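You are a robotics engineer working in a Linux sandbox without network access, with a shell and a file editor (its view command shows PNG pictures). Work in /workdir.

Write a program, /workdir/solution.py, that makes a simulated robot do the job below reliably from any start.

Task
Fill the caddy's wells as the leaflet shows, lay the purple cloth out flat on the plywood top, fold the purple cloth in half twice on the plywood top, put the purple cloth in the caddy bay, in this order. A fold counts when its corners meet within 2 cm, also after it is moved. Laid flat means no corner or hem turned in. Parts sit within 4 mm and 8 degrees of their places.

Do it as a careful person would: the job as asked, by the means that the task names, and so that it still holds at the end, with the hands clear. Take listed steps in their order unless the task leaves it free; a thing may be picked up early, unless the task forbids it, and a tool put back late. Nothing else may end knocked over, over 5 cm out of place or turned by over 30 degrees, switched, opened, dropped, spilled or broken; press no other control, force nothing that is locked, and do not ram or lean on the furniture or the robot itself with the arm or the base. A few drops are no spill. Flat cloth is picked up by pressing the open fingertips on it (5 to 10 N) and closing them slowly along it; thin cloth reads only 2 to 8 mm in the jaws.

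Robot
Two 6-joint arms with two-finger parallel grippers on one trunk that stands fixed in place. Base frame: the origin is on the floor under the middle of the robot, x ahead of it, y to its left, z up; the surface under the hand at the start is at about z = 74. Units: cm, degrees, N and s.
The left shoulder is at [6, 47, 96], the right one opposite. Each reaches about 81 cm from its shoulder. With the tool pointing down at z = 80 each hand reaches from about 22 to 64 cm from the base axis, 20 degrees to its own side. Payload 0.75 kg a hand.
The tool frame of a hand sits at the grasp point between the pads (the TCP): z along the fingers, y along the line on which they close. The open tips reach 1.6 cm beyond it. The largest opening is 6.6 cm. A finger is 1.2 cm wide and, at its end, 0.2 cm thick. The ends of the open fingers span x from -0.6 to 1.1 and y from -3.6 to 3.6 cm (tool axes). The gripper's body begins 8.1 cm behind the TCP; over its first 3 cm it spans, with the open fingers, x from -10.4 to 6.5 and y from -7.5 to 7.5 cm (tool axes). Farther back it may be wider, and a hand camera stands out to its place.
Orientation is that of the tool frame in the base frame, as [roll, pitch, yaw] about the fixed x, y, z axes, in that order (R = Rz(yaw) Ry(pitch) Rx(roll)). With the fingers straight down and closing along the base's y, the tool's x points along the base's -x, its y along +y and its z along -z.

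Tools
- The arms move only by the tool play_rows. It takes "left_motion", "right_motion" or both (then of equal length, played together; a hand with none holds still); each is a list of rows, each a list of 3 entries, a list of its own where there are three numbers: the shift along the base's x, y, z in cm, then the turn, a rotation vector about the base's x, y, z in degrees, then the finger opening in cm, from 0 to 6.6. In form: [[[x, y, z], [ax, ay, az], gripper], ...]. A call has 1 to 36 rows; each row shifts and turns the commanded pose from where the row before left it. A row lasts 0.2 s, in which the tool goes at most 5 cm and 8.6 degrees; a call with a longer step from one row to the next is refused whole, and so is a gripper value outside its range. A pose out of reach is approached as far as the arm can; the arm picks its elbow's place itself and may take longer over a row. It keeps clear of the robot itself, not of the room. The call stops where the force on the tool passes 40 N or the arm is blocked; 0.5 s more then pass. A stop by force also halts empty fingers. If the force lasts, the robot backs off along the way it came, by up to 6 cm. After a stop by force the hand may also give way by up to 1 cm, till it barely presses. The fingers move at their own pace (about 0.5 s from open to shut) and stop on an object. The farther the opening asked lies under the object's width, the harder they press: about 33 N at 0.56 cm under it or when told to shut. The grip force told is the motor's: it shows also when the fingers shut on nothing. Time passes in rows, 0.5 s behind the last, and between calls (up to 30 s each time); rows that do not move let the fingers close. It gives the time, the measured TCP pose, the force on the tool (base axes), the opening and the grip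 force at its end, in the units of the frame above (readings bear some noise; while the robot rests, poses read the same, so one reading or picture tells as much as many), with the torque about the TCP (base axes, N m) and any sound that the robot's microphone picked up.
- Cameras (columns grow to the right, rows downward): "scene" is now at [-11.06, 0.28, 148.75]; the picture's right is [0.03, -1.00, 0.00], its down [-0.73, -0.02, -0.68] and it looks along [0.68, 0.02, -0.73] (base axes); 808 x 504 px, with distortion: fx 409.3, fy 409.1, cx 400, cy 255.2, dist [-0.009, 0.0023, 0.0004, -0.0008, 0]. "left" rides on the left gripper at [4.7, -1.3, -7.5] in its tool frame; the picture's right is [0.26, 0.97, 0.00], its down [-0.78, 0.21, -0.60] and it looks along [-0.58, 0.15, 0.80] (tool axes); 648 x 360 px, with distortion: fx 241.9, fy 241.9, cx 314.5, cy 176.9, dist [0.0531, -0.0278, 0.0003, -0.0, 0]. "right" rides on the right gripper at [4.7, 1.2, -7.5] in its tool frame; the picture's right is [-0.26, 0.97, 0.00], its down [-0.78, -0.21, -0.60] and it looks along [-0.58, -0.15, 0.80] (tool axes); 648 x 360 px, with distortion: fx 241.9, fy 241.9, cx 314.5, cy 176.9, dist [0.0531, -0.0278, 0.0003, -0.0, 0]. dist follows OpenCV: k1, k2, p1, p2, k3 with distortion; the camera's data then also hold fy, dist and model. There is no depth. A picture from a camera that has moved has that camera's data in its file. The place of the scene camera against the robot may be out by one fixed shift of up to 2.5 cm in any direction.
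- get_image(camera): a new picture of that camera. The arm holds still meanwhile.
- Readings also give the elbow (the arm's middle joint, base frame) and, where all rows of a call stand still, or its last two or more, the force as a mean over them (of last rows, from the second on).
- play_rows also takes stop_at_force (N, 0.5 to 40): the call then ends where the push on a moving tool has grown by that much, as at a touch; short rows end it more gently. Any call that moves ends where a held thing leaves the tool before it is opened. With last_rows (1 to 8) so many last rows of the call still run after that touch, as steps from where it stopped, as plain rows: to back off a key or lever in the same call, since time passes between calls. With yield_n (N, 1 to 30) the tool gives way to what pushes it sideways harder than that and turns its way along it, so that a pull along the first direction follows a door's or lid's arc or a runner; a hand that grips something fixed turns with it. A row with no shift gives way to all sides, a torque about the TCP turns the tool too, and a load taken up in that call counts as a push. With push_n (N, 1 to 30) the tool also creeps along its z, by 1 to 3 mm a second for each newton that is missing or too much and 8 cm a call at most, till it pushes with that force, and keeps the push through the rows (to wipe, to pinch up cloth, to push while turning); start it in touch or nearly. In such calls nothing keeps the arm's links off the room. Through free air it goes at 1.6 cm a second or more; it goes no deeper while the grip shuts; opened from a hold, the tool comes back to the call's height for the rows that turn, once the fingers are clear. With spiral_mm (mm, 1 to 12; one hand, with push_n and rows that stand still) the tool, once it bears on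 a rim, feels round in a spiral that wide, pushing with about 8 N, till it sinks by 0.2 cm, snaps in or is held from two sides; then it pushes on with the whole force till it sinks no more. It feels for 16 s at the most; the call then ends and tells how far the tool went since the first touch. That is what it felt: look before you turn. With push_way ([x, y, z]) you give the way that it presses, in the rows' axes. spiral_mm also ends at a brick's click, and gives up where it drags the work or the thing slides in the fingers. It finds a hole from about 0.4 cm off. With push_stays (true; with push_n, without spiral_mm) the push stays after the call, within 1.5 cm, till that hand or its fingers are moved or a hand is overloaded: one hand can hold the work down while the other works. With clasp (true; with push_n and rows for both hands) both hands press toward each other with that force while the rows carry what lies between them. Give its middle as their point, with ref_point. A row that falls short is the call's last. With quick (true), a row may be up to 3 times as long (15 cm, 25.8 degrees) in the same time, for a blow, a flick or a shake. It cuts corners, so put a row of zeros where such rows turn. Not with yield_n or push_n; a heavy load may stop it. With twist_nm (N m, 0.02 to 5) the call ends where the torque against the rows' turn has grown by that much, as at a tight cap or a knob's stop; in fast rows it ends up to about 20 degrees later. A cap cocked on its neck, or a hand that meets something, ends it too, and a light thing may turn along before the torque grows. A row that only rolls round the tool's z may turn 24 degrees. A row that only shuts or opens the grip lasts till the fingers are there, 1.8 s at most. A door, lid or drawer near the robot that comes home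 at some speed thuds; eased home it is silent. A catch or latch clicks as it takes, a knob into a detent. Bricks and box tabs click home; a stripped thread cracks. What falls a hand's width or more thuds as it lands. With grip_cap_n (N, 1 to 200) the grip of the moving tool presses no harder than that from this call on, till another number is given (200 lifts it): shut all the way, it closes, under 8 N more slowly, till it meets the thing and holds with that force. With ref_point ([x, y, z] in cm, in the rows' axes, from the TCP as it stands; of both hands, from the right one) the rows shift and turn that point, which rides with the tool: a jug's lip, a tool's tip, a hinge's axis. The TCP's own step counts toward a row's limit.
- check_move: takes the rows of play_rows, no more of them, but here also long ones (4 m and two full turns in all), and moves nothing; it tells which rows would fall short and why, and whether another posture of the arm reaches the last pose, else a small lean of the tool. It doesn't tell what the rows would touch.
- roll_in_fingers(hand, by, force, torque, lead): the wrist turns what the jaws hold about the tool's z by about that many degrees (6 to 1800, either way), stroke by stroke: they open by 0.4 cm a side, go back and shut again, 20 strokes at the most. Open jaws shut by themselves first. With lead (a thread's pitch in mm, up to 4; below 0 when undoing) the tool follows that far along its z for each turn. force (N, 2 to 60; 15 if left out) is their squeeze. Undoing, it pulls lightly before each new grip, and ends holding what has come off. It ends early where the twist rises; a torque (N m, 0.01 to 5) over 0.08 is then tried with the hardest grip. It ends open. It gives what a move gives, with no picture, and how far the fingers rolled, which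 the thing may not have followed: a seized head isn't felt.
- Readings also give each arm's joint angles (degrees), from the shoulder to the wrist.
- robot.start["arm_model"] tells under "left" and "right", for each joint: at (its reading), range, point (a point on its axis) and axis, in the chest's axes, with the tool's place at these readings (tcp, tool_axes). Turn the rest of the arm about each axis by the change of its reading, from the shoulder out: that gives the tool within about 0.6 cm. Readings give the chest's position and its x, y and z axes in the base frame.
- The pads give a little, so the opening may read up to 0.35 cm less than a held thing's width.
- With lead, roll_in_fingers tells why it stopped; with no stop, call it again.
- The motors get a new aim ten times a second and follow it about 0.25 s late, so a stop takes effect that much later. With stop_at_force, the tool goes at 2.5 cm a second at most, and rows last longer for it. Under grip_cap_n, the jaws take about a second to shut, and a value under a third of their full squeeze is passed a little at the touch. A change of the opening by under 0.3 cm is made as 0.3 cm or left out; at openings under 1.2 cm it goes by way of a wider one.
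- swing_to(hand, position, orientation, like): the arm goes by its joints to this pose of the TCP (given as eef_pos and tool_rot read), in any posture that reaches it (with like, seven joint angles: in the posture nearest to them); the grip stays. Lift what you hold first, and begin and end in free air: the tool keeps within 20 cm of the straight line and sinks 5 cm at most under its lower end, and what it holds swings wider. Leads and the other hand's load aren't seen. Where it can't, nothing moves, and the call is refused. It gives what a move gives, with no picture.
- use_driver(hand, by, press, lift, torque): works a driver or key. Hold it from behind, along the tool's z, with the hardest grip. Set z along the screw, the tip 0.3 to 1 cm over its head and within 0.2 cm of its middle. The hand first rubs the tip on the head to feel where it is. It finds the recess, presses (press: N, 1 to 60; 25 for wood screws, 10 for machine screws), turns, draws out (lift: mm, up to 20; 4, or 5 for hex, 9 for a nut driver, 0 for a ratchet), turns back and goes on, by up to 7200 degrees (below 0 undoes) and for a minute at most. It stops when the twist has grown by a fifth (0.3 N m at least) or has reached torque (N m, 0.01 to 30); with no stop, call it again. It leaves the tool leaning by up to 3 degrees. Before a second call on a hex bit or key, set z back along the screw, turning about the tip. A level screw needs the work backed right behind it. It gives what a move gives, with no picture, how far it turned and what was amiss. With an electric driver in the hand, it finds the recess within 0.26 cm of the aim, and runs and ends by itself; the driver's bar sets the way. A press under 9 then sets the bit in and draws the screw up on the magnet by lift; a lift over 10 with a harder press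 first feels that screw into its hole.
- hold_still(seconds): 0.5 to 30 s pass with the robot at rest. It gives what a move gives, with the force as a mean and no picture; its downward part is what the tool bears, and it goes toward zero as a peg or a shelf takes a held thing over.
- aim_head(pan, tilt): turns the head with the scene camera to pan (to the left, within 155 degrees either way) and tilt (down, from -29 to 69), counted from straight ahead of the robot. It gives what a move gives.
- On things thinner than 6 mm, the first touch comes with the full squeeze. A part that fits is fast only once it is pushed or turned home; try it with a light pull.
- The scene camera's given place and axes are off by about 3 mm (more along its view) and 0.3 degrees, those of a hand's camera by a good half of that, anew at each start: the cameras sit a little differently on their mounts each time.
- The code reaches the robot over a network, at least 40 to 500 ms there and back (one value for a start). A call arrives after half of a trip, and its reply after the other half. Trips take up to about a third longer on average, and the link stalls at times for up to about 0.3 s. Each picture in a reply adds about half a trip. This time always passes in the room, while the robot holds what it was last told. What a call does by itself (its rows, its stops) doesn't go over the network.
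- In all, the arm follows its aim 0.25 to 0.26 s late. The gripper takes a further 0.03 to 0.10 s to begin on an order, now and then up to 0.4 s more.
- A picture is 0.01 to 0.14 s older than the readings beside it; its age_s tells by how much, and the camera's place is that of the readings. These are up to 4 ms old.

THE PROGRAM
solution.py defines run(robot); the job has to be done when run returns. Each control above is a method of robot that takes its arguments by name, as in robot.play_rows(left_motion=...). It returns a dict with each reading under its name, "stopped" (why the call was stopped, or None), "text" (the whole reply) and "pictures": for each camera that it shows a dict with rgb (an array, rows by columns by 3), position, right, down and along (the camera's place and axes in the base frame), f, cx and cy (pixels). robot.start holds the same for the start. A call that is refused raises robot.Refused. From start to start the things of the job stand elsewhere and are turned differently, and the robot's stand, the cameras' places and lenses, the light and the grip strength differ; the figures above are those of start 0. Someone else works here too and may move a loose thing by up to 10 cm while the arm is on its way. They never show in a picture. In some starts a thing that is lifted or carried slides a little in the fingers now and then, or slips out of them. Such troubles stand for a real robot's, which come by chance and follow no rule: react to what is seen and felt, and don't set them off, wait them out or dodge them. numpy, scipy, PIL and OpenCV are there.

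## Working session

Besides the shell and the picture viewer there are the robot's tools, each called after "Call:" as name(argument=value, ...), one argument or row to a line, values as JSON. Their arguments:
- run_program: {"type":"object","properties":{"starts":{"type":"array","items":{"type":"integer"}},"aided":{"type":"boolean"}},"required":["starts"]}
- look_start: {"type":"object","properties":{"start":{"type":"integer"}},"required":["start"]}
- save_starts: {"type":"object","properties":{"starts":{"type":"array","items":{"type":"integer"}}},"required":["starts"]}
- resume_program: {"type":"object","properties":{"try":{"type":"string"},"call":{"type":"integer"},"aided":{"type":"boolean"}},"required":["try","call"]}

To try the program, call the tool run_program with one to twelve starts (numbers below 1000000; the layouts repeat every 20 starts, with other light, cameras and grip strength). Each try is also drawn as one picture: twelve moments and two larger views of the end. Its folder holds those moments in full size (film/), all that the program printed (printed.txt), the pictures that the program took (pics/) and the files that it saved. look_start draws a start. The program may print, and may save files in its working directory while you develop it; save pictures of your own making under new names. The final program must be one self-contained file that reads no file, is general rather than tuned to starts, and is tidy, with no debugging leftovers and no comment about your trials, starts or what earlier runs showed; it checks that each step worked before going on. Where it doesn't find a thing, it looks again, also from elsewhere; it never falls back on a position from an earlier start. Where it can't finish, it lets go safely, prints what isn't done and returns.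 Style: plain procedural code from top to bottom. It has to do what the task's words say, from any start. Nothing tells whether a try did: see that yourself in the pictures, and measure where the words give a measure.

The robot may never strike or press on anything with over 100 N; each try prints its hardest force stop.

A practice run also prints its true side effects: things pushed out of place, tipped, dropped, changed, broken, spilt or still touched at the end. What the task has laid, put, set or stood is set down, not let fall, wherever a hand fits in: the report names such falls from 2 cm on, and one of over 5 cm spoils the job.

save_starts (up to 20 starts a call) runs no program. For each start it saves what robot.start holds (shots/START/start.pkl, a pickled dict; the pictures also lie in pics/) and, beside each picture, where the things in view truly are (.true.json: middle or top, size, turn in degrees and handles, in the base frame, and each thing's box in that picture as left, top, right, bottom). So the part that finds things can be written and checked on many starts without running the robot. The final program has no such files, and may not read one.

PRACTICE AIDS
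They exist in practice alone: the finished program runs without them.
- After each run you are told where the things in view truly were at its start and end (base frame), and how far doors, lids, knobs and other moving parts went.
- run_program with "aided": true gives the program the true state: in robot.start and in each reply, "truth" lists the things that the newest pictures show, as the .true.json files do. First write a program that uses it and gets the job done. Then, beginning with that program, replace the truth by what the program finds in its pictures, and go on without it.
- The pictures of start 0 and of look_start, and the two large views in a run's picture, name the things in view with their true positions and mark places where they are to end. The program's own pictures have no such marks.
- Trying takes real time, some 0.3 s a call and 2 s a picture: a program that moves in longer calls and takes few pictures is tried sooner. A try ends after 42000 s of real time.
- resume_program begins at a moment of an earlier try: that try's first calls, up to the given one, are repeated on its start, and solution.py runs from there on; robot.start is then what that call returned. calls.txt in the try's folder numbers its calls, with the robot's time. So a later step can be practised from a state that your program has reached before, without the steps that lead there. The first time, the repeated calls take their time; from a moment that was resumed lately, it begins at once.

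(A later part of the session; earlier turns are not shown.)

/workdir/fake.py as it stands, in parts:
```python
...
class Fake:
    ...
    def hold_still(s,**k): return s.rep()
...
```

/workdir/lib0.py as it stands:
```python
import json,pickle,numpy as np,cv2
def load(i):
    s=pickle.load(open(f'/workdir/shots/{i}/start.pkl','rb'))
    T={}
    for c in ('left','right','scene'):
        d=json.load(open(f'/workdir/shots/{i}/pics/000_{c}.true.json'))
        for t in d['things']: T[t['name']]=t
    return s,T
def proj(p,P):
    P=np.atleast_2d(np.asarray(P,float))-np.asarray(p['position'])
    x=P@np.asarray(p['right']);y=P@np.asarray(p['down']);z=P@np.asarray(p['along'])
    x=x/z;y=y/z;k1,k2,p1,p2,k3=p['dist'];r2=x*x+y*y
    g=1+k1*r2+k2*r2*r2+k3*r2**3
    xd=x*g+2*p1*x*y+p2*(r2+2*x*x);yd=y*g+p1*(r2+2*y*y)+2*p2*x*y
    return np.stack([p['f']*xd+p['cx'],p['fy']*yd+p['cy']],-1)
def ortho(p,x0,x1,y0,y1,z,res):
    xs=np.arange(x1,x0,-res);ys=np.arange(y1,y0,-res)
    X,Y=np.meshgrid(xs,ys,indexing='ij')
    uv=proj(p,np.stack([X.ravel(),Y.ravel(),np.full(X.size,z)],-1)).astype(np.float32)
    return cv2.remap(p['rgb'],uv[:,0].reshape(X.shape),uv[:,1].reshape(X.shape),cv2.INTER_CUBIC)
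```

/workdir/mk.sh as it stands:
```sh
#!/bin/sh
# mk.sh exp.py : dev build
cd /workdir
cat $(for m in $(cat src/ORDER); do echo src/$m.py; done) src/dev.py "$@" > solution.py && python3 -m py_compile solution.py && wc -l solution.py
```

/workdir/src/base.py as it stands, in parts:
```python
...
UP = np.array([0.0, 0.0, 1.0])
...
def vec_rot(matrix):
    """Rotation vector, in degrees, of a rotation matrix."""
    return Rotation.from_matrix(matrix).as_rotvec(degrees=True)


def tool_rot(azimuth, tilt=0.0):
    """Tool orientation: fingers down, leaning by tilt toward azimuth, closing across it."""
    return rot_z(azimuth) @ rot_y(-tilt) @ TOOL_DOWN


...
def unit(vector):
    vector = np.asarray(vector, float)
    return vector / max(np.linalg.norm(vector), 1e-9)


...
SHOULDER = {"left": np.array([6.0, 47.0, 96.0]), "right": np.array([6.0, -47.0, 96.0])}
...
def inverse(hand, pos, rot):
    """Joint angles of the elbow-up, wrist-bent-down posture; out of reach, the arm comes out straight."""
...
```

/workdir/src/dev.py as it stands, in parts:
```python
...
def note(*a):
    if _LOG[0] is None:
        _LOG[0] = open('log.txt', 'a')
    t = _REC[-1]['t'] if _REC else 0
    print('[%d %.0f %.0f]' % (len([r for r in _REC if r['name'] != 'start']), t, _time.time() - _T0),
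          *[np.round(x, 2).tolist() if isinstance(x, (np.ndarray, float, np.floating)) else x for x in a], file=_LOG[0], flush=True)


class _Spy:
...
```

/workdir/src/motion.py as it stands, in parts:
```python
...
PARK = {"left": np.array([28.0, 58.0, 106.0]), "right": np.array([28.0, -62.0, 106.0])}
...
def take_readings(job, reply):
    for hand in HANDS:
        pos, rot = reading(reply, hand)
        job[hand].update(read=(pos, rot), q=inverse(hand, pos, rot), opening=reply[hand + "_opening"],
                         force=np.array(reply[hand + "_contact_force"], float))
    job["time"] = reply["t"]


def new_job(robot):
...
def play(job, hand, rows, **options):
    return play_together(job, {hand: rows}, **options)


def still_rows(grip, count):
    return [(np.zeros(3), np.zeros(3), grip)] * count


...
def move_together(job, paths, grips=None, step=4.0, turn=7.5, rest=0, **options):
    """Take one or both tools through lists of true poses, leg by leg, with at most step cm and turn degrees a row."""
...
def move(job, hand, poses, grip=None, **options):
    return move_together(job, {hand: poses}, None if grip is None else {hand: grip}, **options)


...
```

View /workdir/tmp/a.png

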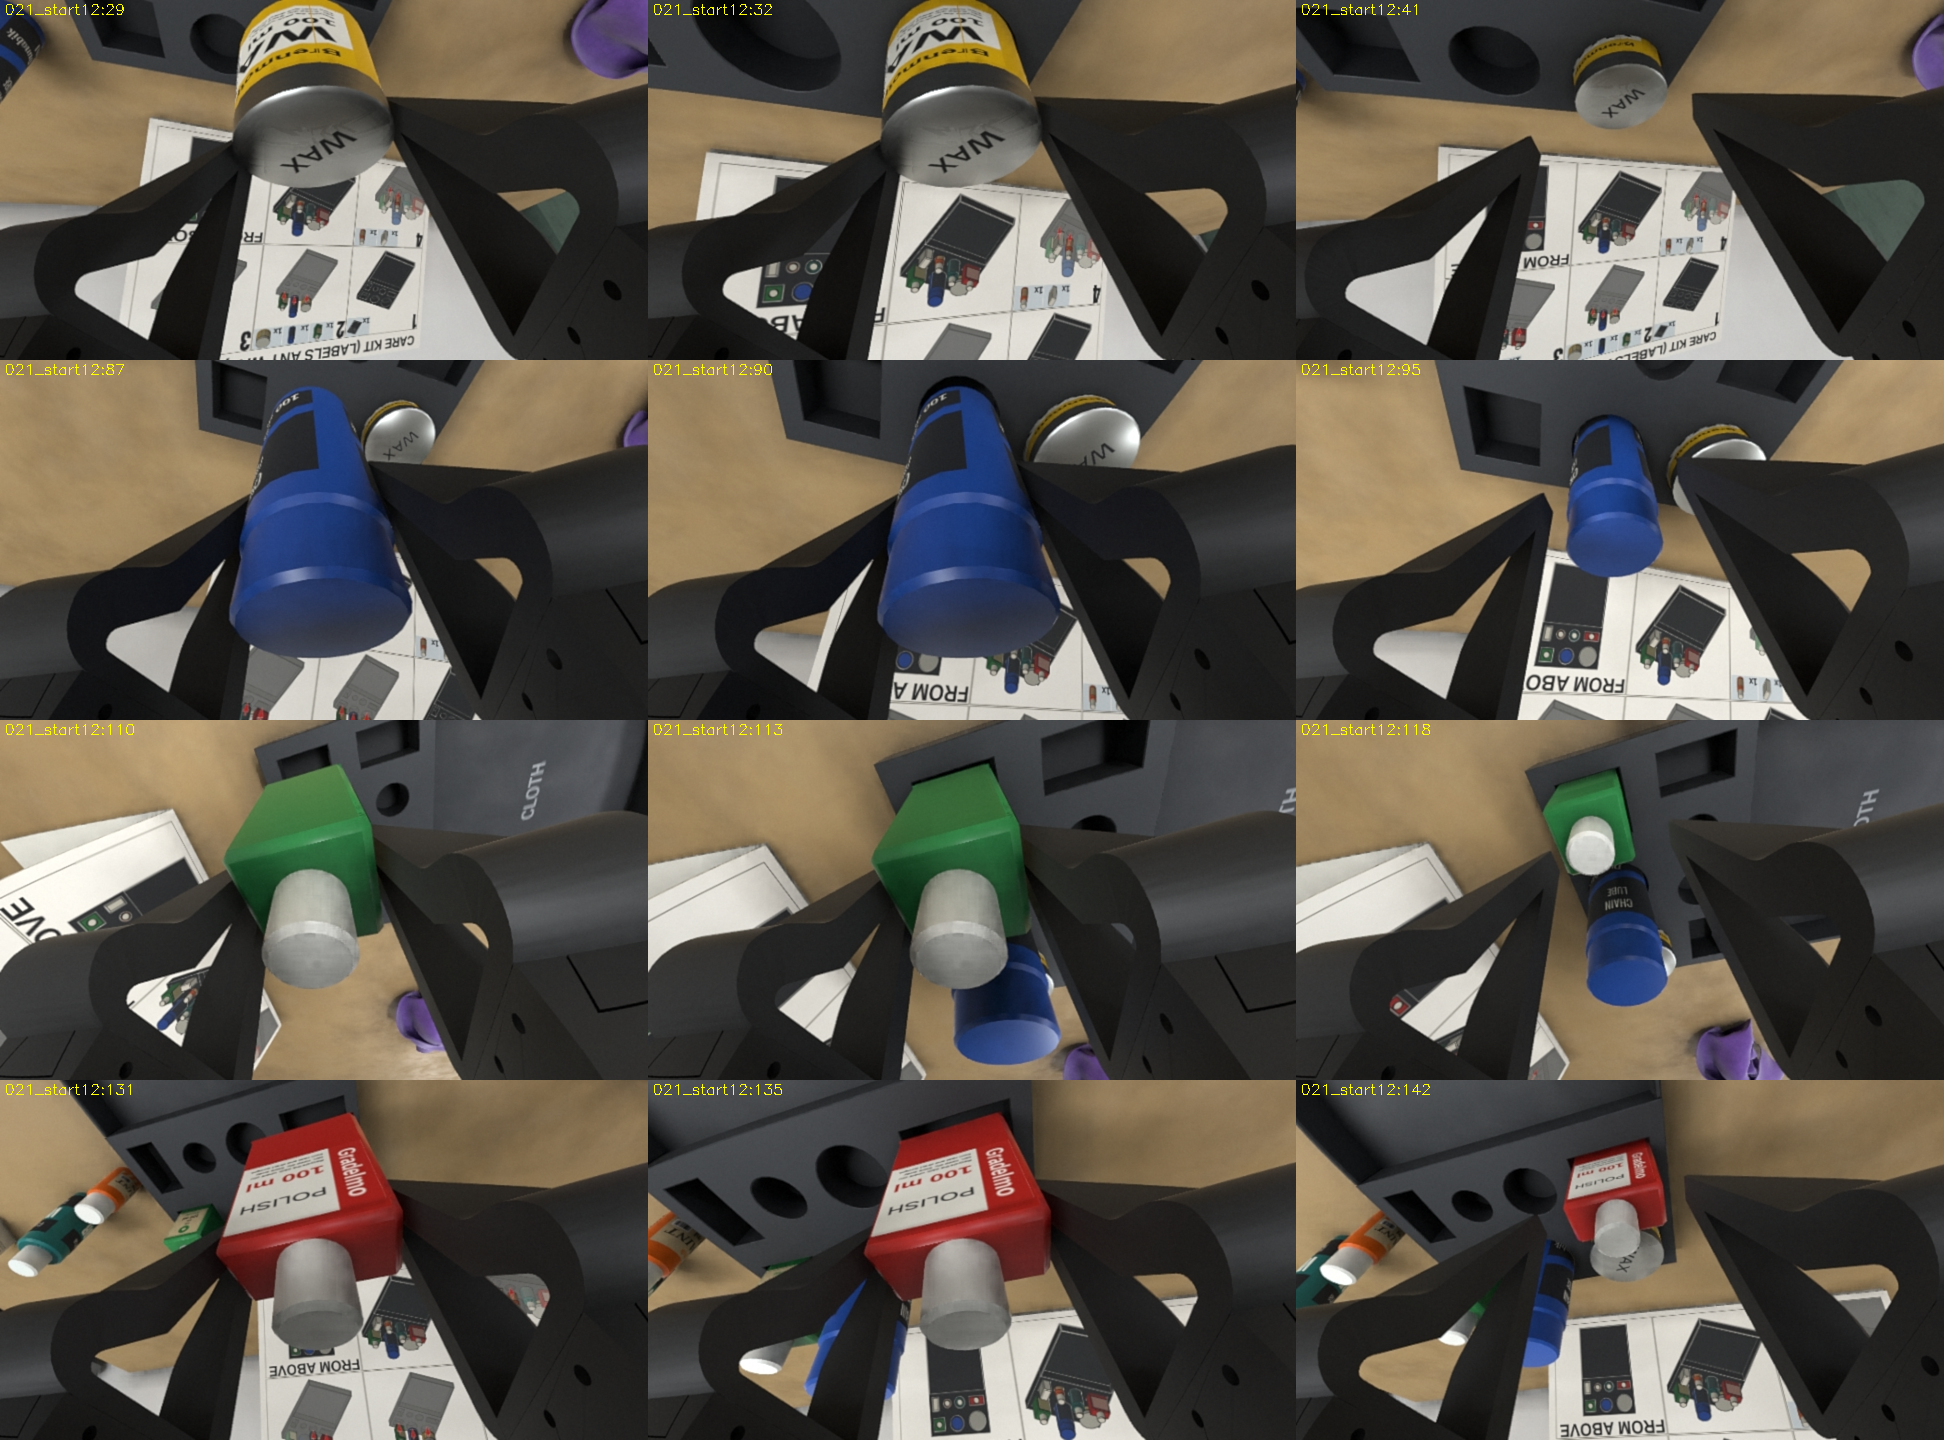

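```bash
cd /workdir && cat > exp_m1.py <<'E'


def run(robot):
    robot = _Spy(robot)
    job = new_job(robot)
    idx = int(abs(robot.start['right_eef_pos'][0] * 100 + robot.start['left_eef_pos'][1] * 100)) % 6
    P, az, tilt = [((58, -8, 91), 30, 30), ((57, -16, 91), 30, 12), ((56, -23, 91), 90, 0), ((47, -8, 91), 0, 8), ((42, -20, 91), -60, 0), ((63, -4, 91), 35, 40)][idx]
    P = np.array(P, float); R = tool_rot(az, tilt)
    move_together(job, {'left': [(PARK['left'], tool_rot(0))], 'right': [(P + 6 * UP, R)]}, step=4.8, turn=8, rest=2)
    u = unit((P - SHOULDER['right']) * [1, 1, 0]); v = np.cross(UP, u); B = np.array([u, v, UP])
    def rep(tag):
        a = job['right']
        note(tag, 'aim', B @ (a['aim'][0] - P), 'err', B @ (a['read'][0] - a['aim'][0]), 'rot', B @ vec_rot(a['read'][1] @ a['aim'][1].T), 'dq', a['q'] - inverse('right', *a['aim']), 'F', B @ a['force'])
    def go(tag, offs, **k):
        move(job, 'right', [(P + np.array(o) @ B, R) for o in offs], **k); rep(tag)
    note('pose', idx, inverse('right', P, R)); rep('high')
    go('down', [(0, 0, 0)], step=1.5, rest=2)
    for s in (1, 1, 3):
        take_readings(job, robot.hold_still(seconds=s)); rep('hold')
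    for _ in range(3): go('bob', [(0, 0, 2.5), (0, 0, 2.5), (0, 0, 0)], step=1.3, rest=2)
    for x in (.2, .4, .6, .8, .6, .4, .2, 0, -.2, -.4, 0): go('rad', [(x, 0, 0)], rest=1)
    for x in (.2, .4, .6, .4, .2, 0, -.2, -.4, 0): go('tan', [(0, x, 0)], rest=1)
    for a, b in ((0, 0), (.3, 0), (-.3, 0), (0, .3), (0, -.3), (0, 0)):
        go('diag', [(a, b + 1, 2.5), (a, b + 1, 2.5), (a, b, 1.2), (a, b, 0)], step=1.3, rest=2)
    for a, b in ((0, 0), (.3, .3), (0, 0)):
        go('dither', [(a + s, b + s, 0) for s in (1, 1, -.8, -.8, .6, .6, -.4, -.4, .2, .2, 0)], rest=2)
    go('up', [(0, 0, 4), (0, 0, 4), (0, 0, 2)], step=1.3, rest=2)
    for z in (1.5, 1, .5, 0, -.5, -1): go('slow', [(0, 0, z)], rest=1)
    go('up', [(0, 0, 4), (0, 0, 4), (0, 0, 2)], step=1.3, rest=2)
    go('guard', [(0, 0, -2)], step=0.4, rest=1, stop_at_force=4)
    go('up', [(0, 0, 4), (0, 0, 4), (0, 0, 2)], step=1.3, rest=0)
    go('yield', [(0, 0, -2)], step=0.4, rest=1, yield_n=2)
    go('up', [(0, 0, 4), (0, 0, 4), (0, 0, 2)], step=1.3, rest=2)
    play(job, 'right', still_rows(6.6, 6), push_n=4, push_way=[0, 0, -1]); rep('push')
    go('up', [(0, 0, 4), (0, 0, 4), (0, 0, 2)], step=1.3, rest=2)
    go('up', [(0, 0, 4), (0, 0, 4), (0, 0, 2)], step=1.3, rest=2)
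E
./mk.sh exp_m1.py; python3 -c "
import lib0
for i in range(20):
    s,T=lib0.load(i);print(i,int(abs(s['right_eef_pos'][0]*100+s['left_eef_pos'][1]*100))%6,end='; ')"
```

```text
1834 solution.py
0 1; 1 5; 2 4; 3 2; 4 4; 5 1; 6 4; 7 5; 8 0; 9 1; 10 4; 11 4; 12 0; 13 5; 14 1; 15 3; 16 4; 17 5; 18 1; 19 3; 
```

Call:
run_program(
  starts=[0,1,2,3,8,15],
  aided=true,
)

```text
start 0: the program ran to its end; ended at 93 s after 52 calls; force stops 0; side effects: none; picture: runs/022_start0/film.png
truly, at the start (base frame, cm): wax tin middle [55.3, -43.1, 76.4], turned 98.0 degrees; pocket lube can middle [37.5, -25.8, 79.6], turned -174.0 degrees; tyre sealant bottle middle [45.8, -27.6, 78.6], turned 15.0 degrees; chrome polish bottle middle [60.4, -29.5, 78.9], turned -147.0 degrees; visor spray bottle middle [39.7, -39.2, 79.0], turned 44.0 degrees; touch-up paint bottle middle [24.1, -35.3, 77.4], turned 37.0 degrees; spare bulb case middle [54.1, -33.9, 76.9], turned -157.0 degrees; purple cloth middle [45.9, 27.6, 75.6], its own corners [[41.9, 27.5, 74.1], [43.1, 16.3, 74.1], [39.7, 25.5, 74.1], [56.3, 39.9, 74.6]], 29% lying open; plywood top top [56.0, 0.0, 74.0], turned -90.0 degrees; caddy bay top [34.6, -10.0, 74.4], turned -90.0 degrees; care kit caddy middle [41.0, -10.0, 75.5], turned -90.0 degrees
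truly, at the end (base frame, cm): wax tin middle [55.3, -43.1, 76.4], turned 98.0 degrees; pocket lube can middle [37.5, -25.8, 79.6], turned -174.0 degrees; tyre sealant bottle middle [45.8, -27.6, 78.6], turned 15.0 degrees; chrome polish bottle middle [60.4, -29.5, 78.9], turned -147.0 degrees; visor spray bottle middle [39.7, -39.2, 79.0], turned 44.0 degrees; touch-up paint bottle middle [24.1, -35.3, 77.4], turned 37.0 degrees; spare bulb case middle [54.1, -33.9, 76.9], turned -157.0 degrees; purple cloth middle [45.9, 27.6, 75.6], its own corners [[41.9, 27.5, 74.1], [43.1, 16.3, 74.1], [39.7, 25.5, 74.1], [56.3, 39.9, 74.6]], 29% lying open; plywood top top [56.0, 0.0, 74.0], turned -90.0 degrees; caddy bay top [34.6, -10.0, 74.4], turned -90.0 degrees; care kit caddy middle [41.0, -10.0, 75.5], turned -90.0 degrees; leaflet middle [77.4, 0.7, 87.3], turned -83.0 degrees

start 1: the program ran to its end; ended at 90 s after 52 calls; force stops 0; side effects: none; picture: runs/022_start1/film.png
truly, at the start (base frame, cm): wax tin middle [49.6, -29.5, 76.4], turned -86.0 degrees; pocket lube can middle [69.6, -33.7, 79.6], turned -148.0 degrees; tyre sealant bottle middle [36.4, -26.4, 78.6], turned -109.0 degrees; chrome polish bottle middle [53.6, -41.4, 78.9], turned -84.0 degrees; visor spray bottle middle [41.5, -46.8, 79.0], turned -127.0 degrees; touch-up paint bottle middle [40.9, -34.1, 77.4], turned -115.0 degrees; spare bulb case middle [65.3, -26.2, 76.9], turned -170.0 degrees; purple cloth middle [45.6, 29.3, 76.3], its own corners [[40.9, 27.5, 74.1], [48.2, 20.4, 74.1], [40.1, 25.0, 78.2], [50.5, 41.7, 74.3]], 21% lying open; plywood top top [66.0, 0.0, 74.0], turned -90.0 degrees; caddy bay top [44.6, -10.0, 74.4], turned -90.0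 degrees
truly, at the end (base frame, cm): wax tin middle [49.6, -29.5, 76.4], turned -86.0 degrees; pocket lube can middle [69.6, -33.7, 79.6], turned -148.0 degrees; tyre sealant bottle middle [36.4, -26.4, 78.6], turned -109.0 degrees; chrome polish bottle middle [53.6, -41.4, 78.9], turned -84.0 degrees; visor spray bottle middle [41.5, -46.8, 79.0], turned -127.0 degrees; touch-up paint bottle middle [40.9, -34.1, 77.4], turned -115.0 degrees; spare bulb case middle [65.3, -26.2, 76.9], turned -170.0 degrees; purple cloth middle [45.6, 29.3, 76.3], its own corners [[40.9, 27.5, 74.1], [48.2, 20.4, 74.1], [40.1, 25.0, 78.2], [50.5, 41.7, 74.3]], 21% lying open; plywood top top [66.0, 0.0, 74.0], turned -90.0 degrees; caddy bay top [44.6, -10.0, 74.4], turned -90.0 degrees; leaflet middle [80.8, -4.3, 87.3], turned -88.0 degrees; care kit caddy middle [51.0, -10.0, 75.5], turned -90.0 degrees

start 2: the program ran to its end; ended at 101 s after 52 calls; force stops 0; side effects: none; picture: runs/022_start2/film.png
truly, at the start (base frame, cm): wax tin middle [60.1, -22.1, 76.4], turned 41.0 degrees; pocket lube can middle [63.3, -10.5, 79.6], turned -146.0 degrees; tyre sealant bottle middle [37.9, -22.1, 78.6], turned 34.0 degrees; chrome polish bottle middle [51.4, -28.2, 78.9], turned 168.0 degrees; visor spray bottle middle [44.4, -35.3, 79.0], turned 24.0 degrees; touch-up paint bottle middle [33.4, -30.0, 77.4], turned -111.0 degrees; spare bulb case middle [28.4, -26.4, 76.9], turned 8.0 degrees; purple cloth middle [45.5, 37.0, 76.0], its own corners [[40.5, 36.5, 74.1], [46.9, 29.7, 74.1], [47.5, 31.3, 77.4], [48.8, 49.8, 74.1]], 23% lying open; plywood top top [56.0, 10.0, 74.0], turned -90.0 degrees; caddy bay top [34.6, 0.0, 74.4],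 turned -90.0 degrees; care kit caddy middle [41.0, 0.0, 75.5], turned -90.0 degrees
truly, at the end (base frame, cm): wax tin middle [60.1, -22.1, 76.4], turned 41.0 degrees; pocket lube can middle [63.3, -10.5, 79.6], turned -146.0 degrees; tyre sealant bottle middle [37.9, -22.1, 78.6], turned 34.0 degrees; chrome polish bottle middle [51.4, -28.2, 78.9], turned 168.0 degrees; visor spray bottle middle [44.4, -35.3, 79.0], turned 24.0 degrees; touch-up paint bottle middle [33.4, -30.0, 77.4], turned -111.0 degrees; spare bulb case middle [28.4, -26.4, 76.9], turned 8.0 degrees; purple cloth middle [45.5, 37.0, 76.0], its own corners [[40.5, 36.5, 74.1], [46.9, 29.7, 74.1], [47.5, 31.3, 77.4], [48.8, 49.8, 74.1]], 23% lying open; plywood top top [56.0, 10.0, 74.0], turned -90.0 degrees; caddy bay top [34.6, 0.0, 74.4], turned -90.0 degrees; care kit caddy middle [41.0, 0.0, 75.5], turned -90.0 degrees

start 3: the program ran to its end; ended at 91 s after 52 calls; force stops 0; side effects: none; picture: runs/022_start3/film.png
truly, at the start (base frame, cm): wax tin middle [57.4, -27.3, 76.4], turned 2.0 degrees; pocket lube can middle [41.8, -40.7, 79.6], turned 141.0 degrees; tyre sealant bottle middle [28.7, -23.2, 78.6], turned -77.0 degrees; chrome polish bottle middle [49.5, -27.8, 78.9], turned -168.0 degrees; visor spray bottle middle [26.0, -30.8, 79.0], turned -125.0 degrees; touch-up paint bottle middle [44.4, -20.7, 77.4], turned -94.0 degrees; spare bulb case middle [27.0, -37.5, 76.9], turned 156.0 degrees; purple cloth middle [39.1, 26.7, 76.2], its own corners [[34.0, 25.8, 74.1], [38.4, 16.9, 74.1], [33.3, 25.3, 77.5], [47.1, 34.4, 74.1]], 20% lying open; plywood top top [51.0, 5.0, 74.0], turned -90.0 degrees; caddy bay top [29.6, -5.0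, 74.4], turned -90.0 degrees; care kit caddy middle [36.0, -5.0, 75.5], turned -90.0 degrees; leaflet middle [70.7, 2.0, 87.3], turned -83.0 degrees
truly, at the end (base frame, cm): wax tin middle [57.4, -27.3, 76.4], turned 2.0 degrees; pocket lube can middle [41.8, -40.7, 79.6], turned 141.0 degrees; tyre sealant bottle middle [28.7, -23.2, 78.6], turned -77.0 degrees; chrome polish bottle middle [49.5, -27.8, 78.9], turned -168.0 degrees; visor spray bottle middle [26.0, -30.8, 79.0], turned -125.0 degrees; touch-up paint bottle middle [44.4, -20.7, 77.4], turned -94.0 degrees; spare bulb case middle [27.0, -37.5, 76.9], turned 156.0 degrees; purple cloth middle [39.1, 26.7, 76.2], its own corners [[34.0, 25.8, 74.1], [38.4, 16.9, 74.1], [33.3, 25.3, 77.5], [47.1, 34.4, 74.1]], 20% lying open; plywood top top [51.0, 5.0, 74.0], turned -90.0 degrees; caddy bay top [29.6, -5.0, 74.4], turned -90.0 degrees; care kit caddy middle [36.0, -5.0, 75.5], turned -90.0 degrees; leaflet middle [70.7, 2.0, 87.3], turned -83.0 degrees

start 8: the program ran to its end; ended at 104 s after 52 calls; force stops 0; side effects: none; picture: runs/022_start8/film.png
truly, at the start (base frame, cm): wax tin middle [39.9, -30.1, 76.4], turned -152.0 degrees; pocket lube can middle [73.6, -28.4, 79.6], turned -55.0 degrees; tyre sealant bottle middle [58.9, -24.6, 78.6], turned -64.0 degrees; chrome polish bottle middle [48.8, -26.7, 78.9], turned 54.0 degrees; visor spray bottle middle [40.3, -21.2, 79.0], turned -109.0 degrees; touch-up paint bottle middle [72.2, -20.5, 77.4], turned 179.0 degrees; spare bulb case middle [48.1, -43.5, 76.9], turned 43.0 degrees; purple cloth middle [52.5, 27.5, 76.3], its own corners [[48.2, 27.2, 74.1], [55.1, 20.8, 74.1], [49.6, 23.5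, 80.8], [50.2, 41.1, 74.1]], 21% lying open; plywood top top [61.0, 5.0, 74.0], turned -90.0 degrees; caddy bay top [39.6, -5.0, 74.4], turned -90.0 degrees; care kit caddy middle [46.0, -5.0, 75.5], turned -90.0 degrees
truly, at the end (base frame, cm): wax tin middle [39.9, -30.1, 76.4], turned -152.0 degrees; pocket lube can middle [73.6, -28.4, 79.6], turned -55.0 degrees; tyre sealant bottle middle [58.9, -24.6, 78.6], turned -64.0 degrees; chrome polish bottle middle [48.8, -26.7, 78.9], turned 54.0 degrees; visor spray bottle middle [40.3, -21.2, 79.0], turned -109.0 degrees; touch-up paint bottle middle [72.2, -20.5, 77.4], turned 179.0 degrees; spare bulb case middle [48.1, -43.5, 76.9], turned 43.0 degrees; purple cloth middle [52.5, 27.5, 76.3], its own corners [[48.2, 27.2, 74.1], [55.1, 20.8, 74.1], [49.6, 23.5, 80.8], [50.2, 41.1, 74.1]], 21% lying open; plywood top top [61.0, 5.0, 74.0], turned -90.0 degrees; caddy bay top [39.6, -5.0, 74.4], turned -90.0 degrees; care kit caddy middle [46.0, -5.0, 75.5], turned -90.0 degrees; leaflet middle [75.8, 4.7, 87.3], turned -94.0 degrees

start 15: the program ran to its end; ended at 91 s after 52 calls; force stops 0; side effects: none; picture: runs/022_start15/film.png
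truly, at the start (base frame, cm): wax tin middle [23.5, -53.4, 76.4], turned 83.0 degrees; pocket lube can middle [28.8, -39.9, 79.6], turned -173.0 degrees; tyre sealant bottle middle [49.7, -50.3, 78.6], turned 140.0 degrees; chrome polish bottle middle [44.2, -39.8, 78.9], turned -99.0 degrees; visor spray bottle middle [51.2, -35.8, 79.0], turned 10.0 degrees; touch-up paint bottle middle [27.0, -30.3, 77.4], turned -88.0 degrees; spare bulb case middle [55.4, -43.7, 76.9], turned -121.0 degrees; purple cloth middle [36.0, 13.9, 76.1], its own corners [[31.0, 13.5, 74.1], [34.5, 4.4, 74.1], [29.8, 14.0, 76.4], [45.8, 21.8, 74.1]], 19% lying open; plywood top top [51.0, -5.0, 74.0], turned -90.0 degrees; caddy bay top [29.6, -15.0, 74.4], turned -90.0 degrees; care kit caddy middle [36.0, -15.0, 75.5], turned -90.0 degrees; leaflet middle [71.9, -16.2, 87.3], turned -87.0 degrees
truly, at the end (base frame, cm): wax tin middle [23.5, -53.4, 76.4], turned 83.0 degrees; pocket lube can middle [28.8, -39.9, 79.6], turned -173.0 degrees; tyre sealant bottle middle [49.7, -50.3, 78.6], turned 140.0 degrees; chrome polish bottle middle [44.2, -39.8, 78.9], turned -99.0 degrees; visor spray bottle middle [51.2, -35.8, 79.0], turned 10.0 degrees; touch-up paint bottle middle [27.0, -30.3, 77.4], turned -88.0 degrees; spare bulb case middle [55.4, -43.7, 76.9], turned -121.0 degrees; purple cloth middle [36.0, 13.9, 76.1], its own corners [[31.0, 13.5, 74.1], [34.5, 4.4, 74.1], [29.8, 14.0, 76.4], [45.8, 21.8, 74.1]], 19% lying open; plywood top top [51.0, -5.0, 74.0], turned -90.0 degrees; caddy bay top [29.6, -15.0, 74.4], turned -90.0 degrees; care kit caddy middle [36.0, -15.0, 75.5], turned -90.0 degrees; leaflet middle [71.9, -16.2, 87.3], turned -87.0 degrees
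```

```bash
cd /workdir; for s in 0 3; do sed 's/, / /g' runs/022_start$s/log.txt | cut -c1-200; done
```

```text
[1 3 6] pose 1 [31.39 45.51 48.66 -0.3 73.83 1.44]
[1 3 6] high aim [0.0 0.0 6.0] err [-0.15 -0.18 -0.18] rot [0.5 0.39 -0.4] dq [-0.33 -0.18 0.64 0.48 -0.07 0.14] F [-24.01 -0.03 -6.2]
[2 6 10] down aim [0.0 0.0 0.0] err [-0.18 -0.18 -1.44] rot [0.42 1.39 -0.02] dq [-0.34 1.26 0.23 0.5 -0.1 -0.36] F [25.21 -0.11 0.3]
[3 7 13] hold aim [0.0 0.0 0.0] err [-0.2 -0.18 -1.43] rot [0.42 1.39 -0.02] dq [-0.33 1.19 0.34 0.5 -0.14 -0.36] F [23.37 -0.63 0.7]
[4 9 17] hold aim [0.0 0.0 0.0] err [-0.21 -0.18 -1.41] rot [0.42 1.39 -0.02] dq [-0.33 1.16 0.37 0.49 -0.13 -0.36] F [20.58 -0.22 0.0]
[5 12 26] hold aim [0.0 0.0 0.0] err [-0.2 -0.14 -1.36] rot [0.42 1.29 -0.02] dq [-0.3 1.06 0.46 0.49 -0.23 -0.32] F [17.56 -0.38 -0.7]
[6 14 30] bob aim [0.0 0.0 0.0] err [-0.2 -0.14 -1.37] rot [0.42 1.29 0.08] dq [-0.3 1.06 0.48 0.51 -0.25 -0.43] F [14.15 0.18 -1.4]
[7 16 35] bob aim [0.0 0.0 0.0] err [-0.14 -0.15 -1.14] rot [0.42 1.09 0.08] dq [-0.31 0.99 0.19 0.5 -0.09 -0.44] F [19.21 0.03 1.4]
[8 19 39] bob aim [0.0 0.0 0.0] err [-0.05 -0.12 -0.94] rot [0.41 0.79 0.08] dq [-0.28 0.9 0.02 0.49 -0.13 -0.4] F [17.97 -0.27 1.9]
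[9 20 42] rad aim [0.2 -0.0 -0.0] err [-0.28 -0.11 -0.93] rot [0.41 0.89 0.08] dq [-0.27 0.28 1.14 0.49 -0.53 -0.39] F [-9.21 0.45 -3.2]
[10 21 44] rad aim [0.4 0.0 0.0] err [-0.24 -0.13 -0.27] rot [0.4 0.29 0.08] dq [-0.28 -0.39 1.2 0.48 -0.52 -0.4] F [-22.14 -0.23 -2.6]
[11 22 46] rad aim [0.6 0.0 -0.0] err [-0.2 -0.11 -0.27] rot [0.4 0.29 0.08] dq [-0.25 -0.28 1.0 0.47 -0.43 -0.37] F [-23.71 -0.69 -2.4]
[12 23 49] rad aim [0.8 -0.0 0.0] err [-0.26 -0.11 -0.27] rot [0.4 0.29 0.18] dq [-0.26 -0.5 1.42 0.5 -0.63 -0.47] F [-23.7 -0.1 -1.6]
[13 24 51] rad aim [0.6 0.0 -0.0] err [-0.06 -0.11 -0.39] rot [0.4 0.39 0.18] dq [-0.26 0.32 0.1 0.5 -0.02 -0.48] F [12.62 -1.0 2.7]
[14 25 54] rad aim [0.4 0.0 0.0] err [-0.1 -0.1 -1.06] rot [0.41 0.99 0.18] dq [-0.26 0.99 0.05 0.51 -0.05 -0.48] F [21.06 -0.4 2.2]
[15 26 56] rad aim [0.2 -0.0 -0.0] err [-0.19 -0.09 -1.74] rot [0.43 1.59 0.18] dq [-0.25 1.51 0.29 0.52 -0.22 -0.48] F [27.58 0.32 -1.1]
[16 27 58] rad aim [0.0 0.0 0.0] err [-0.19 -0.07 -1.74] rot [0.43 1.69 0.18] dq [-0.23 1.62 0.09 0.52 -0.02 -0.47] F [27.71 -0.23 0.3]
[17 28 60] rad aim [-0.2 0.0 0.0] err [-0.19 -0.08 -1.68] rot [0.43 1.59 0.18] dq [-0.25 1.52 0.19 0.52 -0.12 -0.48] F [26.98 0.1 -0.5]
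[18 29 62] rad aim [-0.4 -0.0 -0.0] err [-0.24 -0.05 -1.62] rot [0.42 1.49 0.18] dq [-0.21 1.27 0.57 0.52 -0.34 -0.45] F [26.9 0.74 -0.5]
[19 30 65] rad aim [0.0 0.0 0.0] err [-0.36 -0.06 -0.85] rot [0.41 0.89 0.18] dq [-0.22 0.03 1.46 0.5 -0.6 -0.45] F [-15.22 -1.16 -3.7]
[20 31 67] tan aim [0.0 0.2 0.0] err [-0.33 -0.06 -0.74] rot [0.41 0.69 0.28] dq [-0.23 -0.09 1.5 0.52 -0.71 -0.56] F [-15.57 0.57 -4.1]
[21 32 69] tan aim [-0.0 0.4 -0.0] err [-0.26 -0.16 -0.65] rot [0.41 0.69 0.28] dq [-0.33 0.06 1.03 0.55 -0.41 -0.67] F [-17.15 -0.69 -3.3]
[22 33 71] tan aim [0.0 0.6 -0.0] err [-0.25 -0.07 -0.62] rot [0.5 0.69 0.3] dq [-0.27 0.08 0.94 0.64 -0.34 -0.64] F [-13.89 -0.33 -1.7]
[23 34 73] tan aim [-0.0 0.4 -0.0] err [-0.18 0.12 -0.43] rot [0.5 0.49 0.3] dq [-0.08 0.06 0.64 0.59 -0.22 -0.43] F [-19.52 -0.54 -3.7]
[24 36 76] tan aim [0.0 0.2 0.0] err [-0.17 0.13 -0.43] rot [0.5 0.49 0.2] dq [-0.06 0.07 0.62 0.57 -0.21 -0.31] F [-12.57 0.5 -1.3]
[25 37 78] tan aim [0.0 0.0 0.0] err [-0.15 0.15 -0.41] rot [0.4 0.39 0.18] dq [0.0 0.03 0.67 0.45 -0.31 -0.22] F [-8.45 0.34 -0.8]
[26 38 80] tan aim [-0.0 -0.2 -0.0] err [-0.18 0.09 -0.41] rot [0.4 0.39 0.18] dq [-0.06 -0.06 0.84 0.46 -0.39 -0.29] F [-8.78 -0.4 -0.5]
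[27 39 82] tan aim [0.0 -0.4 0.0] err [-0.15 0.12 -0.41] rot [0.3 0.39 0.16] dq [0.0 0.05 0.64 0.34 -0.3 -0.19] F [0.62 0.44 0.2]
[28 40 84] tan aim [0.0 0.0 0.0] err [-0.17 -0.12 -0.42] rot [0.3 0.39 0.26] dq [-0.25 -0.0 0.76 0.42 -0.36 -0.56] F [4.06 -0.25 0.8]
[29 42 89] diag aim [0.0 0.0 0.0] err [-0.15 0.04 -0.41] rot [0.3 0.39 0.16] dq [-0.07 0.05 0.64 0.36 -0.3 -0.27] F [11.26 -0.53 3.9]
[30 45 94] diag aim [0.3 0.0 0.0] err [-0.16 -0.02 0.03] rot [0.29 -0.21 0.16] dq [-0.13 -0.72 1.32 0.36 -0.8 -0.32] F [5.62 -0.38 5.3]
[31 47 98] diag aim [-0.3 0.0 -0.0] err [-0.37 -0.03 -1.72] rot [0.33 1.59 0.16] dq [-0.15 1.01 1.22 0.4 -0.64 -0.36] F [28.25 0.27 -0.2]
[32 50 103] diag aim [-0.0 0.3 -0.0] err [-0.15 -0.07 -0.55] rot [0.3 0.39 0.06] dq [-0.18 0.07 0.86 0.36 -0.55 -0.28] F [5.36 1.31 2.8]
[33 52 107] diag aim [0.0 -0.3 0.0] err [-0.07 -0.06 -0.21] rot [0.3 0.09 0.16] dq [-0.18 -0.05 0.49 0.37 -0.34 -0.37] F [7.73 -0.37 3.4]
[34 54 111] diag aim [0.0 0.0 0.0] err [-0.07 0.02 -0.26] rot [0.3 0.19 0.16] dq [-0.1 0.04 0.39 0.36 -0.24 -0.29] F [7.89 0.47 3.5]
[35 58 118] dither aim [0.0 0.0 0.0] err [-0.14 0.06 -0.85] rot [0.41 0.79 0.28] dq [-0.1 0.6 0.4 0.5 -0.21 -0.43] F [4.7 -0.16 0.0]
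[36 61 124] dither aim [0.3 0.3 -0.0] err [-0.09 0.17 -0.66] rot [0.4 0.49 0.38] dq [0.01 0.37 0.51 0.49 -0.39 -0.41] F [12.0 -0.86 2.0]
[37 64 130] dither aim [0.0 0.0 0.0] err [-0.18 0.15 -1.02] rot [0.41 0.89 0.38] dq [-0.02 0.62 0.67 0.5 -0.41 -0.45] F [18.48 0.94 2.1]
[38 66 134] up aim [0.0 0.0 2.0] err [-0.21 0.1 -1.22] rot [0.41 1.09 0.38] dq [-0.07 0.64 1.0 0.51 -0.55 -0.47] F [19.32 -0.75 1.9]
[39 68 137] slow aim [0.0 0.0 1.5] err [-0.16 0.07 -1.13] rot [0.41 0.99 0.28] dq [-0.09 0.73 0.68 0.49 -0.41 -0.4] F [22.0 -0.38 2.2]
[40 69 139] slow aim [-0.0 0.0 1.0] err [-0.12 0.06 -0.96] rot [0.41 0.79 0.28] dq [-0.1 0.64 0.54 0.49 -0.39 -0.42] F [18.33 -0.26 2.8]
[41 70 141] slow aim [0.0 0.0 0.5] err [-0.18 0.09 -1.06] rot [0.41 0.89 0.28] dq [-0.08 0.6 0.8 0.49 -0.5 -0.4] F [11.15 -0.34 0.2]
[42 71 143] slow aim [0.0 0.0 0.0] err [-0.1 0.06 -0.74] rot [0.41 0.69 0.28] dq [-0.1 0.58 0.25 0.49 -0.13 -0.43] F [13.98 0.28 2.4]
[43 72 145] slow aim [0.0 0.0 -0.5] err [-0.04 0.06 -0.51] rot [0.4 0.39 0.28] dq [-0.1 0.41 0.17 0.49 -0.18 -0.43] F [13.02 1.21 2.6]
[44 73 147] slow aim [0.0 0.0 -1.0] err [-0.04 0.08 -0.39] rot [0.4 0.29 0.28] dq [-0.07 0.29 0.18 0.49 -0.17 -0.42] F [10.14 0.51 3.1]
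[45 75 151] up aim [0.0 0.0 2.0] err [-0.16 0.07 -0.99] rot [0.41 0.89 0.28] dq [-0.09 0.56 0.73 0.49 -0.4 -0.39] F [16.78 0.45 2.6]
[46 78 156] guard aim [-0.0 0.0 -2.0] err [-0.1 0.05 -0.15] rot [0.39 0.09 0.28] dq [-0.11 -0.14 0.54 0.49 -0.31 -0.47] F [8.68 0.81 3.5]
[47 81 161] up aim [0.0 0.0 2.0] err [-0.2 0.06 -0.97] rot [0.41 0.99 0.28] dq [-0.1 0.53 0.73 0.49 -0.27 -0.4] F [19.69 -0.15 2.3]
[48 84 166] yield aim [-0.0 0.0 -2.0] err [-0.22 0.04 -0.29] rot [0.4 0.39 0.28] dq [-0.12 -0.15 0.78 0.5 -0.24 -0.48] F [10.77 0.01 2.6]
[49 86 171] up aim [0.0 0.0 2.0] err [-0.34 0.06 -1.37] rot [0.42 1.39 0.28] dq [-0.11 0.56 1.4 0.5 -0.57 -0.41] F [25.48 -0.04 1.2]
[50 88 175] push aim [0.0 0.0 -1.0] err [-0.4 0.06 0.0] rot [0.42 1.29 0.28] dq [-0.11 0.1 -0.36 0.51 1.55 -0.45] F [23.56 -0.51 0.9]
[51 91 179] up aim [0.0 0.0 2.0] err [-0.35 0.07 -0.11] rot [0.42 1.29 0.28] dq [-0.09 0.3 -0.52 0.5 1.51 -0.38] F [25.34 0.87 2.1]
[52 93 183] up aim [0.0 0.0 2.0] err [-0.38 0.07 -0.14] rot [0.42 1.39 0.28] dq [-0.1 0.32 -0.52 0.5 1.58 -0.39] F [25.9 0.06 2.8]
[1 4 7] pose 2 [25.64 45.22 48.36 0.0 86.42 -64.36]
[1 4 7] high aim [0.0 0.0 6.0] err [0.1 0.15 0.03] rot [1.05 1.71 -0.4] dq [-0.22 3.78 -7.19 1.08 5.12 0.42] F [-25.13 -0.14 -6.1]
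[2 6 10] down aim [-0.0 0.0 -0.0] err [-0.19 0.14 -1.27] rot [1.07 2.92 -0.01] dq [-0.23 2.94 -3.01 1.06 2.99 -0.26] F [27.64 -0.18 0.8]
[3 7 14] hold aim [-0.0 0.0 -0.0] err [-0.2 0.14 -1.25] rot [1.07 2.92 -0.01] dq [-0.24 2.9 -2.96 1.06 2.99 -0.27] F [26.53 -0.2 1.1]
[4 9 17] hold aim [-0.0 0.0 -0.0] err [-0.2 0.13 -1.22] rot [1.07 2.92 -0.01] dq [-0.25 2.88 -2.97 1.06 3.03 -0.28] F [23.05 -0.75 1.0]
[5 12 25] hold aim [-0.0 0.0 -0.0] err [-0.24 0.12 -1.16] rot [1.12 2.79 -0.11] dq [-0.28 2.57 -2.53 1.11 2.75 -0.22] F [18.42 0.25 0.3]
[6 14 30] bob aim [-0.0 0.0 -0.0] err [-0.34 0.12 -1.24] rot [1.07 2.92 -0.01] dq [-0.26 2.42 -2.09 1.06 2.59 -0.3] F [15.0 -0.88 -1.2]
[7 16 35] bob aim [-0.0 0.0 -0.0] err [-0.06 0.1 -0.6] rot [1.08 2.25 0.0] dq [-0.29 2.44 -3.37 1.07 3.19 -0.31] F [17.84 0.2 3.3]
[8 18 39] bob aim [-0.0 0.0 -0.0] err [-0.02 0.1 -0.55] rot [1.13 2.12 0.0] dq [-0.3 2.43 -3.45 1.12 3.14 -0.33] F [16.24 -0.14 3.3]
[9 20 41] rad aim [0.2 0.0 -0.0] err [-0.13 0.1 -0.32] rot [1.13 1.9 0.0] dq [-0.3 1.81 -2.74 1.12 2.83 -0.33] F [-20.89 0.38 -3.3]
[10 20 43] rad aim [0.4 0.0 0.0] err [-0.18 0.11 -0.13] rot [1.05 1.72 0.0] dq [-0.26 1.43 -2.41 1.04 2.7 -0.28] F [-24.74 0.23 -2.4]
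[11 22 45] rad aim [0.6 0.0 0.0] err [-0.2 0.1 -0.12] rot [1.05 1.72 0.0] dq [-0.27 1.42 -2.41 1.04 2.71 -0.28] F [-24.38 0.05 -3.2]
[12 23 48] rad aim [0.8 0.0 -0.0] err [-0.26 0.11 -0.12] rot [1.14 1.67 0.01] dq [-0.29 1.18 -1.97 1.13 2.47 -0.29] F [-23.89 0.15 -3.4]
[13 24 50] rad aim [0.6 0.0 0.0] err [-0.06 0.11 -0.12] rot [1.14 1.67 0.01] dq [-0.29 1.87 -3.26 1.13 3.07 -0.29] F [1.52 -0.06 2.3]
[14 25 53] rad aim [0.4 0.0 0.0] err [-0.12 0.09 -0.79] rot [1.13 2.34 0.0] dq [-0.31 2.48 -3.11 1.11 2.97 -0.32] F [19.9 0.32 3.2]
[15 26 55] rad aim [0.2 0.0 -0.0] err [-0.14 0.12 -1.36] rot [1.07 2.92 -0.01] dq [-0.26 3.16 -3.25 1.06 3.03 -0.28] F [27.42 0.04 0.7]
[16 27 57] rad aim [-0.0 0.0 -0.0] err [-0.14 0.09 -1.39] rot [1.11 3.01 -0.01] dq [-0.31 3.24 -3.34 1.1 3.12 -0.34] F [29.43 -0.15 0.2]
[17 28 59] rad aim [-0.2 -0.0 -0.0] err [-0.16 0.11 -1.43] rot [1.11 3.01 -0.01] dq [-0.29 3.12 -3.02 1.1 2.92 -0.33] F [29.44 -0.38 0.7]
[18 29 61] rad aim [-0.4 -0.0 0.0] err [-0.13 0.1 -1.4] rot [1.11 3.01 -0.01] dq [-0.3 3.17 -3.14 1.1 3.0 -0.35] F [27.71 1.12 0.3]
[19 30 64] rad aim [-0.0 0.0 -0.0] err [-0.26 0.11 -0.81] rot [1.13 2.34 0.0] dq [-0.29 1.95 -2.04 1.11 2.44 -0.33] F [-14.68 0.61 -4.7]
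[20 31 66] tan aim [0.0 0.2 -0.0] err [-0.23 -0.09 -0.76] rot [1.13 2.34 0.0] dq [-0.49 2.01 -2.25 1.11 2.59 -0.54] F [-9.84 -0.16 -3.4]
[21 32 68] tan aim [0.0 0.4 -0.0] err [-0.17 -0.1 -0.58] rot [1.13 2.12 0.0] dq [-0.51 1.94 -2.47 1.13 2.65 -0.55] F [-17.66 -0.51 -3.7]
[22 33 70] tan aim [0.0 0.6 -0.0] err [-0.16 -0.05 -0.55] rot [1.13 2.12 0.0] dq [-0.46 1.96 -2.57 1.13 2.72 -0.5] F [-10.02 0.15 -2.1]
[23 34 72] tan aim [0.0 0.4 -0.0] err [-0.14 0.16 -0.55] rot [1.13 2.12 0.0] dq [-0.25 2.01 -2.66 1.13 2.76 -0.29] F [-2.5 -0.13 -1.8]
[24 35 74] tan aim [0.0 0.2 -0.0] err [-0.15 0.21 -0.54] rot [1.13 2.12 0.0] dq [-0.19 2.0 -2.67 1.13 2.78 -0.23] F [-8.91 0.84 -2.3]
[25 36 77] tan aim [-0.0 0.0 -0.0] err [-0.15 0.19 -0.53] rot [1.13 2.12 0.0] dq [-0.2 1.99 -2.65 1.12 2.79 -0.24] F [-4.07 -0.16 -1.1]
[26 37 79] tan aim [0.0 -0.2 -0.0] err [-0.14 0.18 -0.52] rot [1.13 2.12 -0.1] dq [-0.22 2.01 -2.72 1.12 2.83 -0.16] F [-5.68 0.18 -2.3]
[27 38 81] tan aim [0.0 -0.4 -0.0] err [-0.13 0.2 -0.52] rot [1.13 2.12 0.0] dq [-0.2 2.06 -2.8 1.11 2.88 -0.23] F [5.18 0.62 -0.4]
[28 39 82] tan aim [-0.0 0.0 -0.0] err [-0.13 -0.16 -0.51] rot [1.13 2.12 0.0] dq [-0.56 2.06 -2.82 1.11 2.89 -0.6] F [-0.63 0.08 -0.9]
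[29 41 90] diag aim [-0.0 0.0 -0.0] err [-0.09 0.07 -0.26] rot [1.13 1.9 -0.1] dq [-0.34 1.89 -2.98 1.12 3.0 -0.27] F [12.22 -0.43 3.5]
[30 44 94] diag aim [0.3 0.0 -0.0] err [-0.03 -0.03 -0.06] rot [1.14 1.67 -0.09] dq [-0.44 1.9 -3.41 1.13 3.19 -0.35] F [10.77 0.49 4.7]
[31 46 98] diag aim [-0.3 -0.0 0.0] err [-0.22 0.03 -1.46] rot [1.12 3.01 -0.11] dq [-0.37 2.92 -2.57 1.1 2.67 -0.32] F [18.21 -0.2 -1.3]
[32 49 103] diag aim [-0.0 0.3 0.0] err [-0.14 0.05 -0.47] rot [1.13 2.12 -0.1] dq [-0.36 1.99 -2.78 1.13 2.9 -0.3] F [16.23 0.53 3.4]
[33 51 107] diag aim [-0.0 -0.3 0.0] err [-0.07 0.08 -0.38] rot [1.13 1.9 -0.1] dq [-0.32 1.97 -2.91 1.11 2.85 -0.26] F [13.94 0.63 3.5]
[34 53 112] diag aim [-0.0 0.0 -0.0] err [0.01 0.03 -0.15] rot [1.18 1.76 -0.19] dq [-0.39 2.06 -3.52 1.17 3.23 -0.23] F [7.35 -0.64 2.7]
[35 56 119] dither aim [-0.0 0.0 -0.0] err [-0.08 0.08 -0.35] rot [1.18 1.99 0.0] dq [-0.33 2.04 -3.09 1.16 3.05 -0.37] F [-1.79 -0.25 0.5]
[36 60 125] dither aim [0.3 0.3 0.0] err [-0.05 0.03 -0.45] rot [1.13 2.12 0.0] dq [-0.38 2.38 -3.56 1.13 3.3 -0.39] F [16.27 0.4 2.9]
[37 63 131] dither aim [-0.0 0.0 -0.0] err [-0.06 0.11 -0.51] rot [1.13 2.12 0.0] dq [-0.29 2.29 -3.25 1.12 3.09 -0.33] F [3.22 0.23 1.1]
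[38 65 136] up aim [0.0 0.0 2.0] err [0.0 0.05 -0.51] rot [1.13 2.12 0.1] dq [-0.35 2.64 -3.9 1.11 3.39 -0.4] F [16.22 0.75 4.8]
[39 66 138] slow aim [0.0 0.0 1.5] err [-0.01 0.05 -0.51] rot [1.18 1.99 0.0] dq [-0.37 2.38 -3.42 1.16 3.03 -0.35] F [15.02 0.78 4.1]
[40 67 140] slow aim [0.0 0.0 1.0] err [0.1 0.06 -0.26] rot [1.18 1.76 0.01] dq [-0.35 2.44 -4.03 1.17 3.35 -0.35] F [11.58 0.1 4.7]
[41 68 142] slow aim [0.0 0.0 0.5] err [-0.02 0.08 -0.45] rot [1.09 2.03 0.0] dq [-0.31 2.34 -3.46 1.07 3.16 -0.32] F [15.76 -0.91 3.6]
[42 70 144] slow aim [-0.0 0.0 -0.0] err [0.09 0.06 -0.16] rot [1.14 1.67 0.01] dq [-0.35 2.23 -3.83 1.13 3.27 -0.38] F [11.67 0.5 3.9]
[43 70 146] slow aim [0.0 0.0 -0.5] err [0.1 0.06 -0.06] rot [1.14 1.67 0.01] dq [-0.34 2.19 -3.95 1.13 3.44 -0.38] F [9.25 0.33 3.7]
[44 72 148] slow aim [0.0 0.0 -1.0] err [0.13 0.05 0.06] rot [1.14 1.45 0.01] dq [-0.36 1.99 -3.81 1.13 3.28 -0.42] F [7.26 -0.82 5.8]
[45 74 152] up aim [0.0 0.0 2.0] err [0.07 0.03 -0.09] rot [1.09 1.81 0.0] dq [-0.35 2.52 -4.5 1.08 3.79 -0.3] F [9.63 -0.74 3.1]
[46 77 158] guard aim [0.0 0.0 -2.0] err [0.07 0.03 0.08] rot [1.1 1.36 -0.09] dq [-0.36 1.62 -3.16 1.09 2.91 -0.35] F [7.25 -0.15 4.8]
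[47 79 163] up aim [0.0 0.0 2.0] err [0.08 0.01 -0.25] rot [1.18 1.76 0.01] dq [-0.4 2.5 -4.14 1.17 3.42 -0.36] F [12.53 -0.25 4.0]
[48 82 169] yield aim [0.0 0.0 -2.0] err [0.09 0.06 0.19] rot [1.14 1.45 -0.09] dq [-0.35 1.75 -3.62 1.14 3.33 -0.34] F [6.13 0.05 4.7]
[49 85 174] up aim [0.0 0.0 2.0] err [0.08 0.04 -0.2] rot [1.13 1.9 0.0] dq [-0.36 2.65 -4.51 1.12 3.77 -0.31] F [13.55 0.04 5.0]
[50 87 178] push aim [0.0 0.0 0.04] err [0.07 0.05 0.0] rot [1.13 1.9 -0.1] dq [-0.36 2.39 -4.43 1.12 3.94 -0.27] F [13.74 -0.49 4.1]
[51 89 182] up aim [0.0 0.0 2.0] err [0.05 0.04 -0.01] rot [1.13 1.9 0.0] dq [-0.36 2.59 -4.77 1.12 4.08 -0.3] F [12.92 0.34 4.5]
[52 91 186] up aim [0.0 0.0 2.0] err [0.02 0.02 -0.1] rot [1.18 1.99 0.0] dq [-0.4 2.57 -4.57 1.16 3.99 -0.34] F [13.54 0.49 4.1]
```

```bash
cd /workdir && for s in 1 8 15 2; do sed 's/, / /g; s/^\[[0-9]* //; s/ [0-9]*\] / /; s/ dq .*F / F /; s/ aim//' runs/022_start$s/log.txt | awk 'NR<=19 || NR>=29' | cut -c1-110 > tmp/m$s.txt; done; paste -d'|' <(cut -c1-95 tmp/m1.txt) <(cut -d' ' -f7- tmp/m8.txt) | column -t -s'|'; echo;  paste -d'|' <(cut -c1-95 tmp/m15.txt) <(cut -d' ' -f7- tmp/m2.txt) | column -t -s'|'
```

```text
bash: column: command not found
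bash: column: command not found
```

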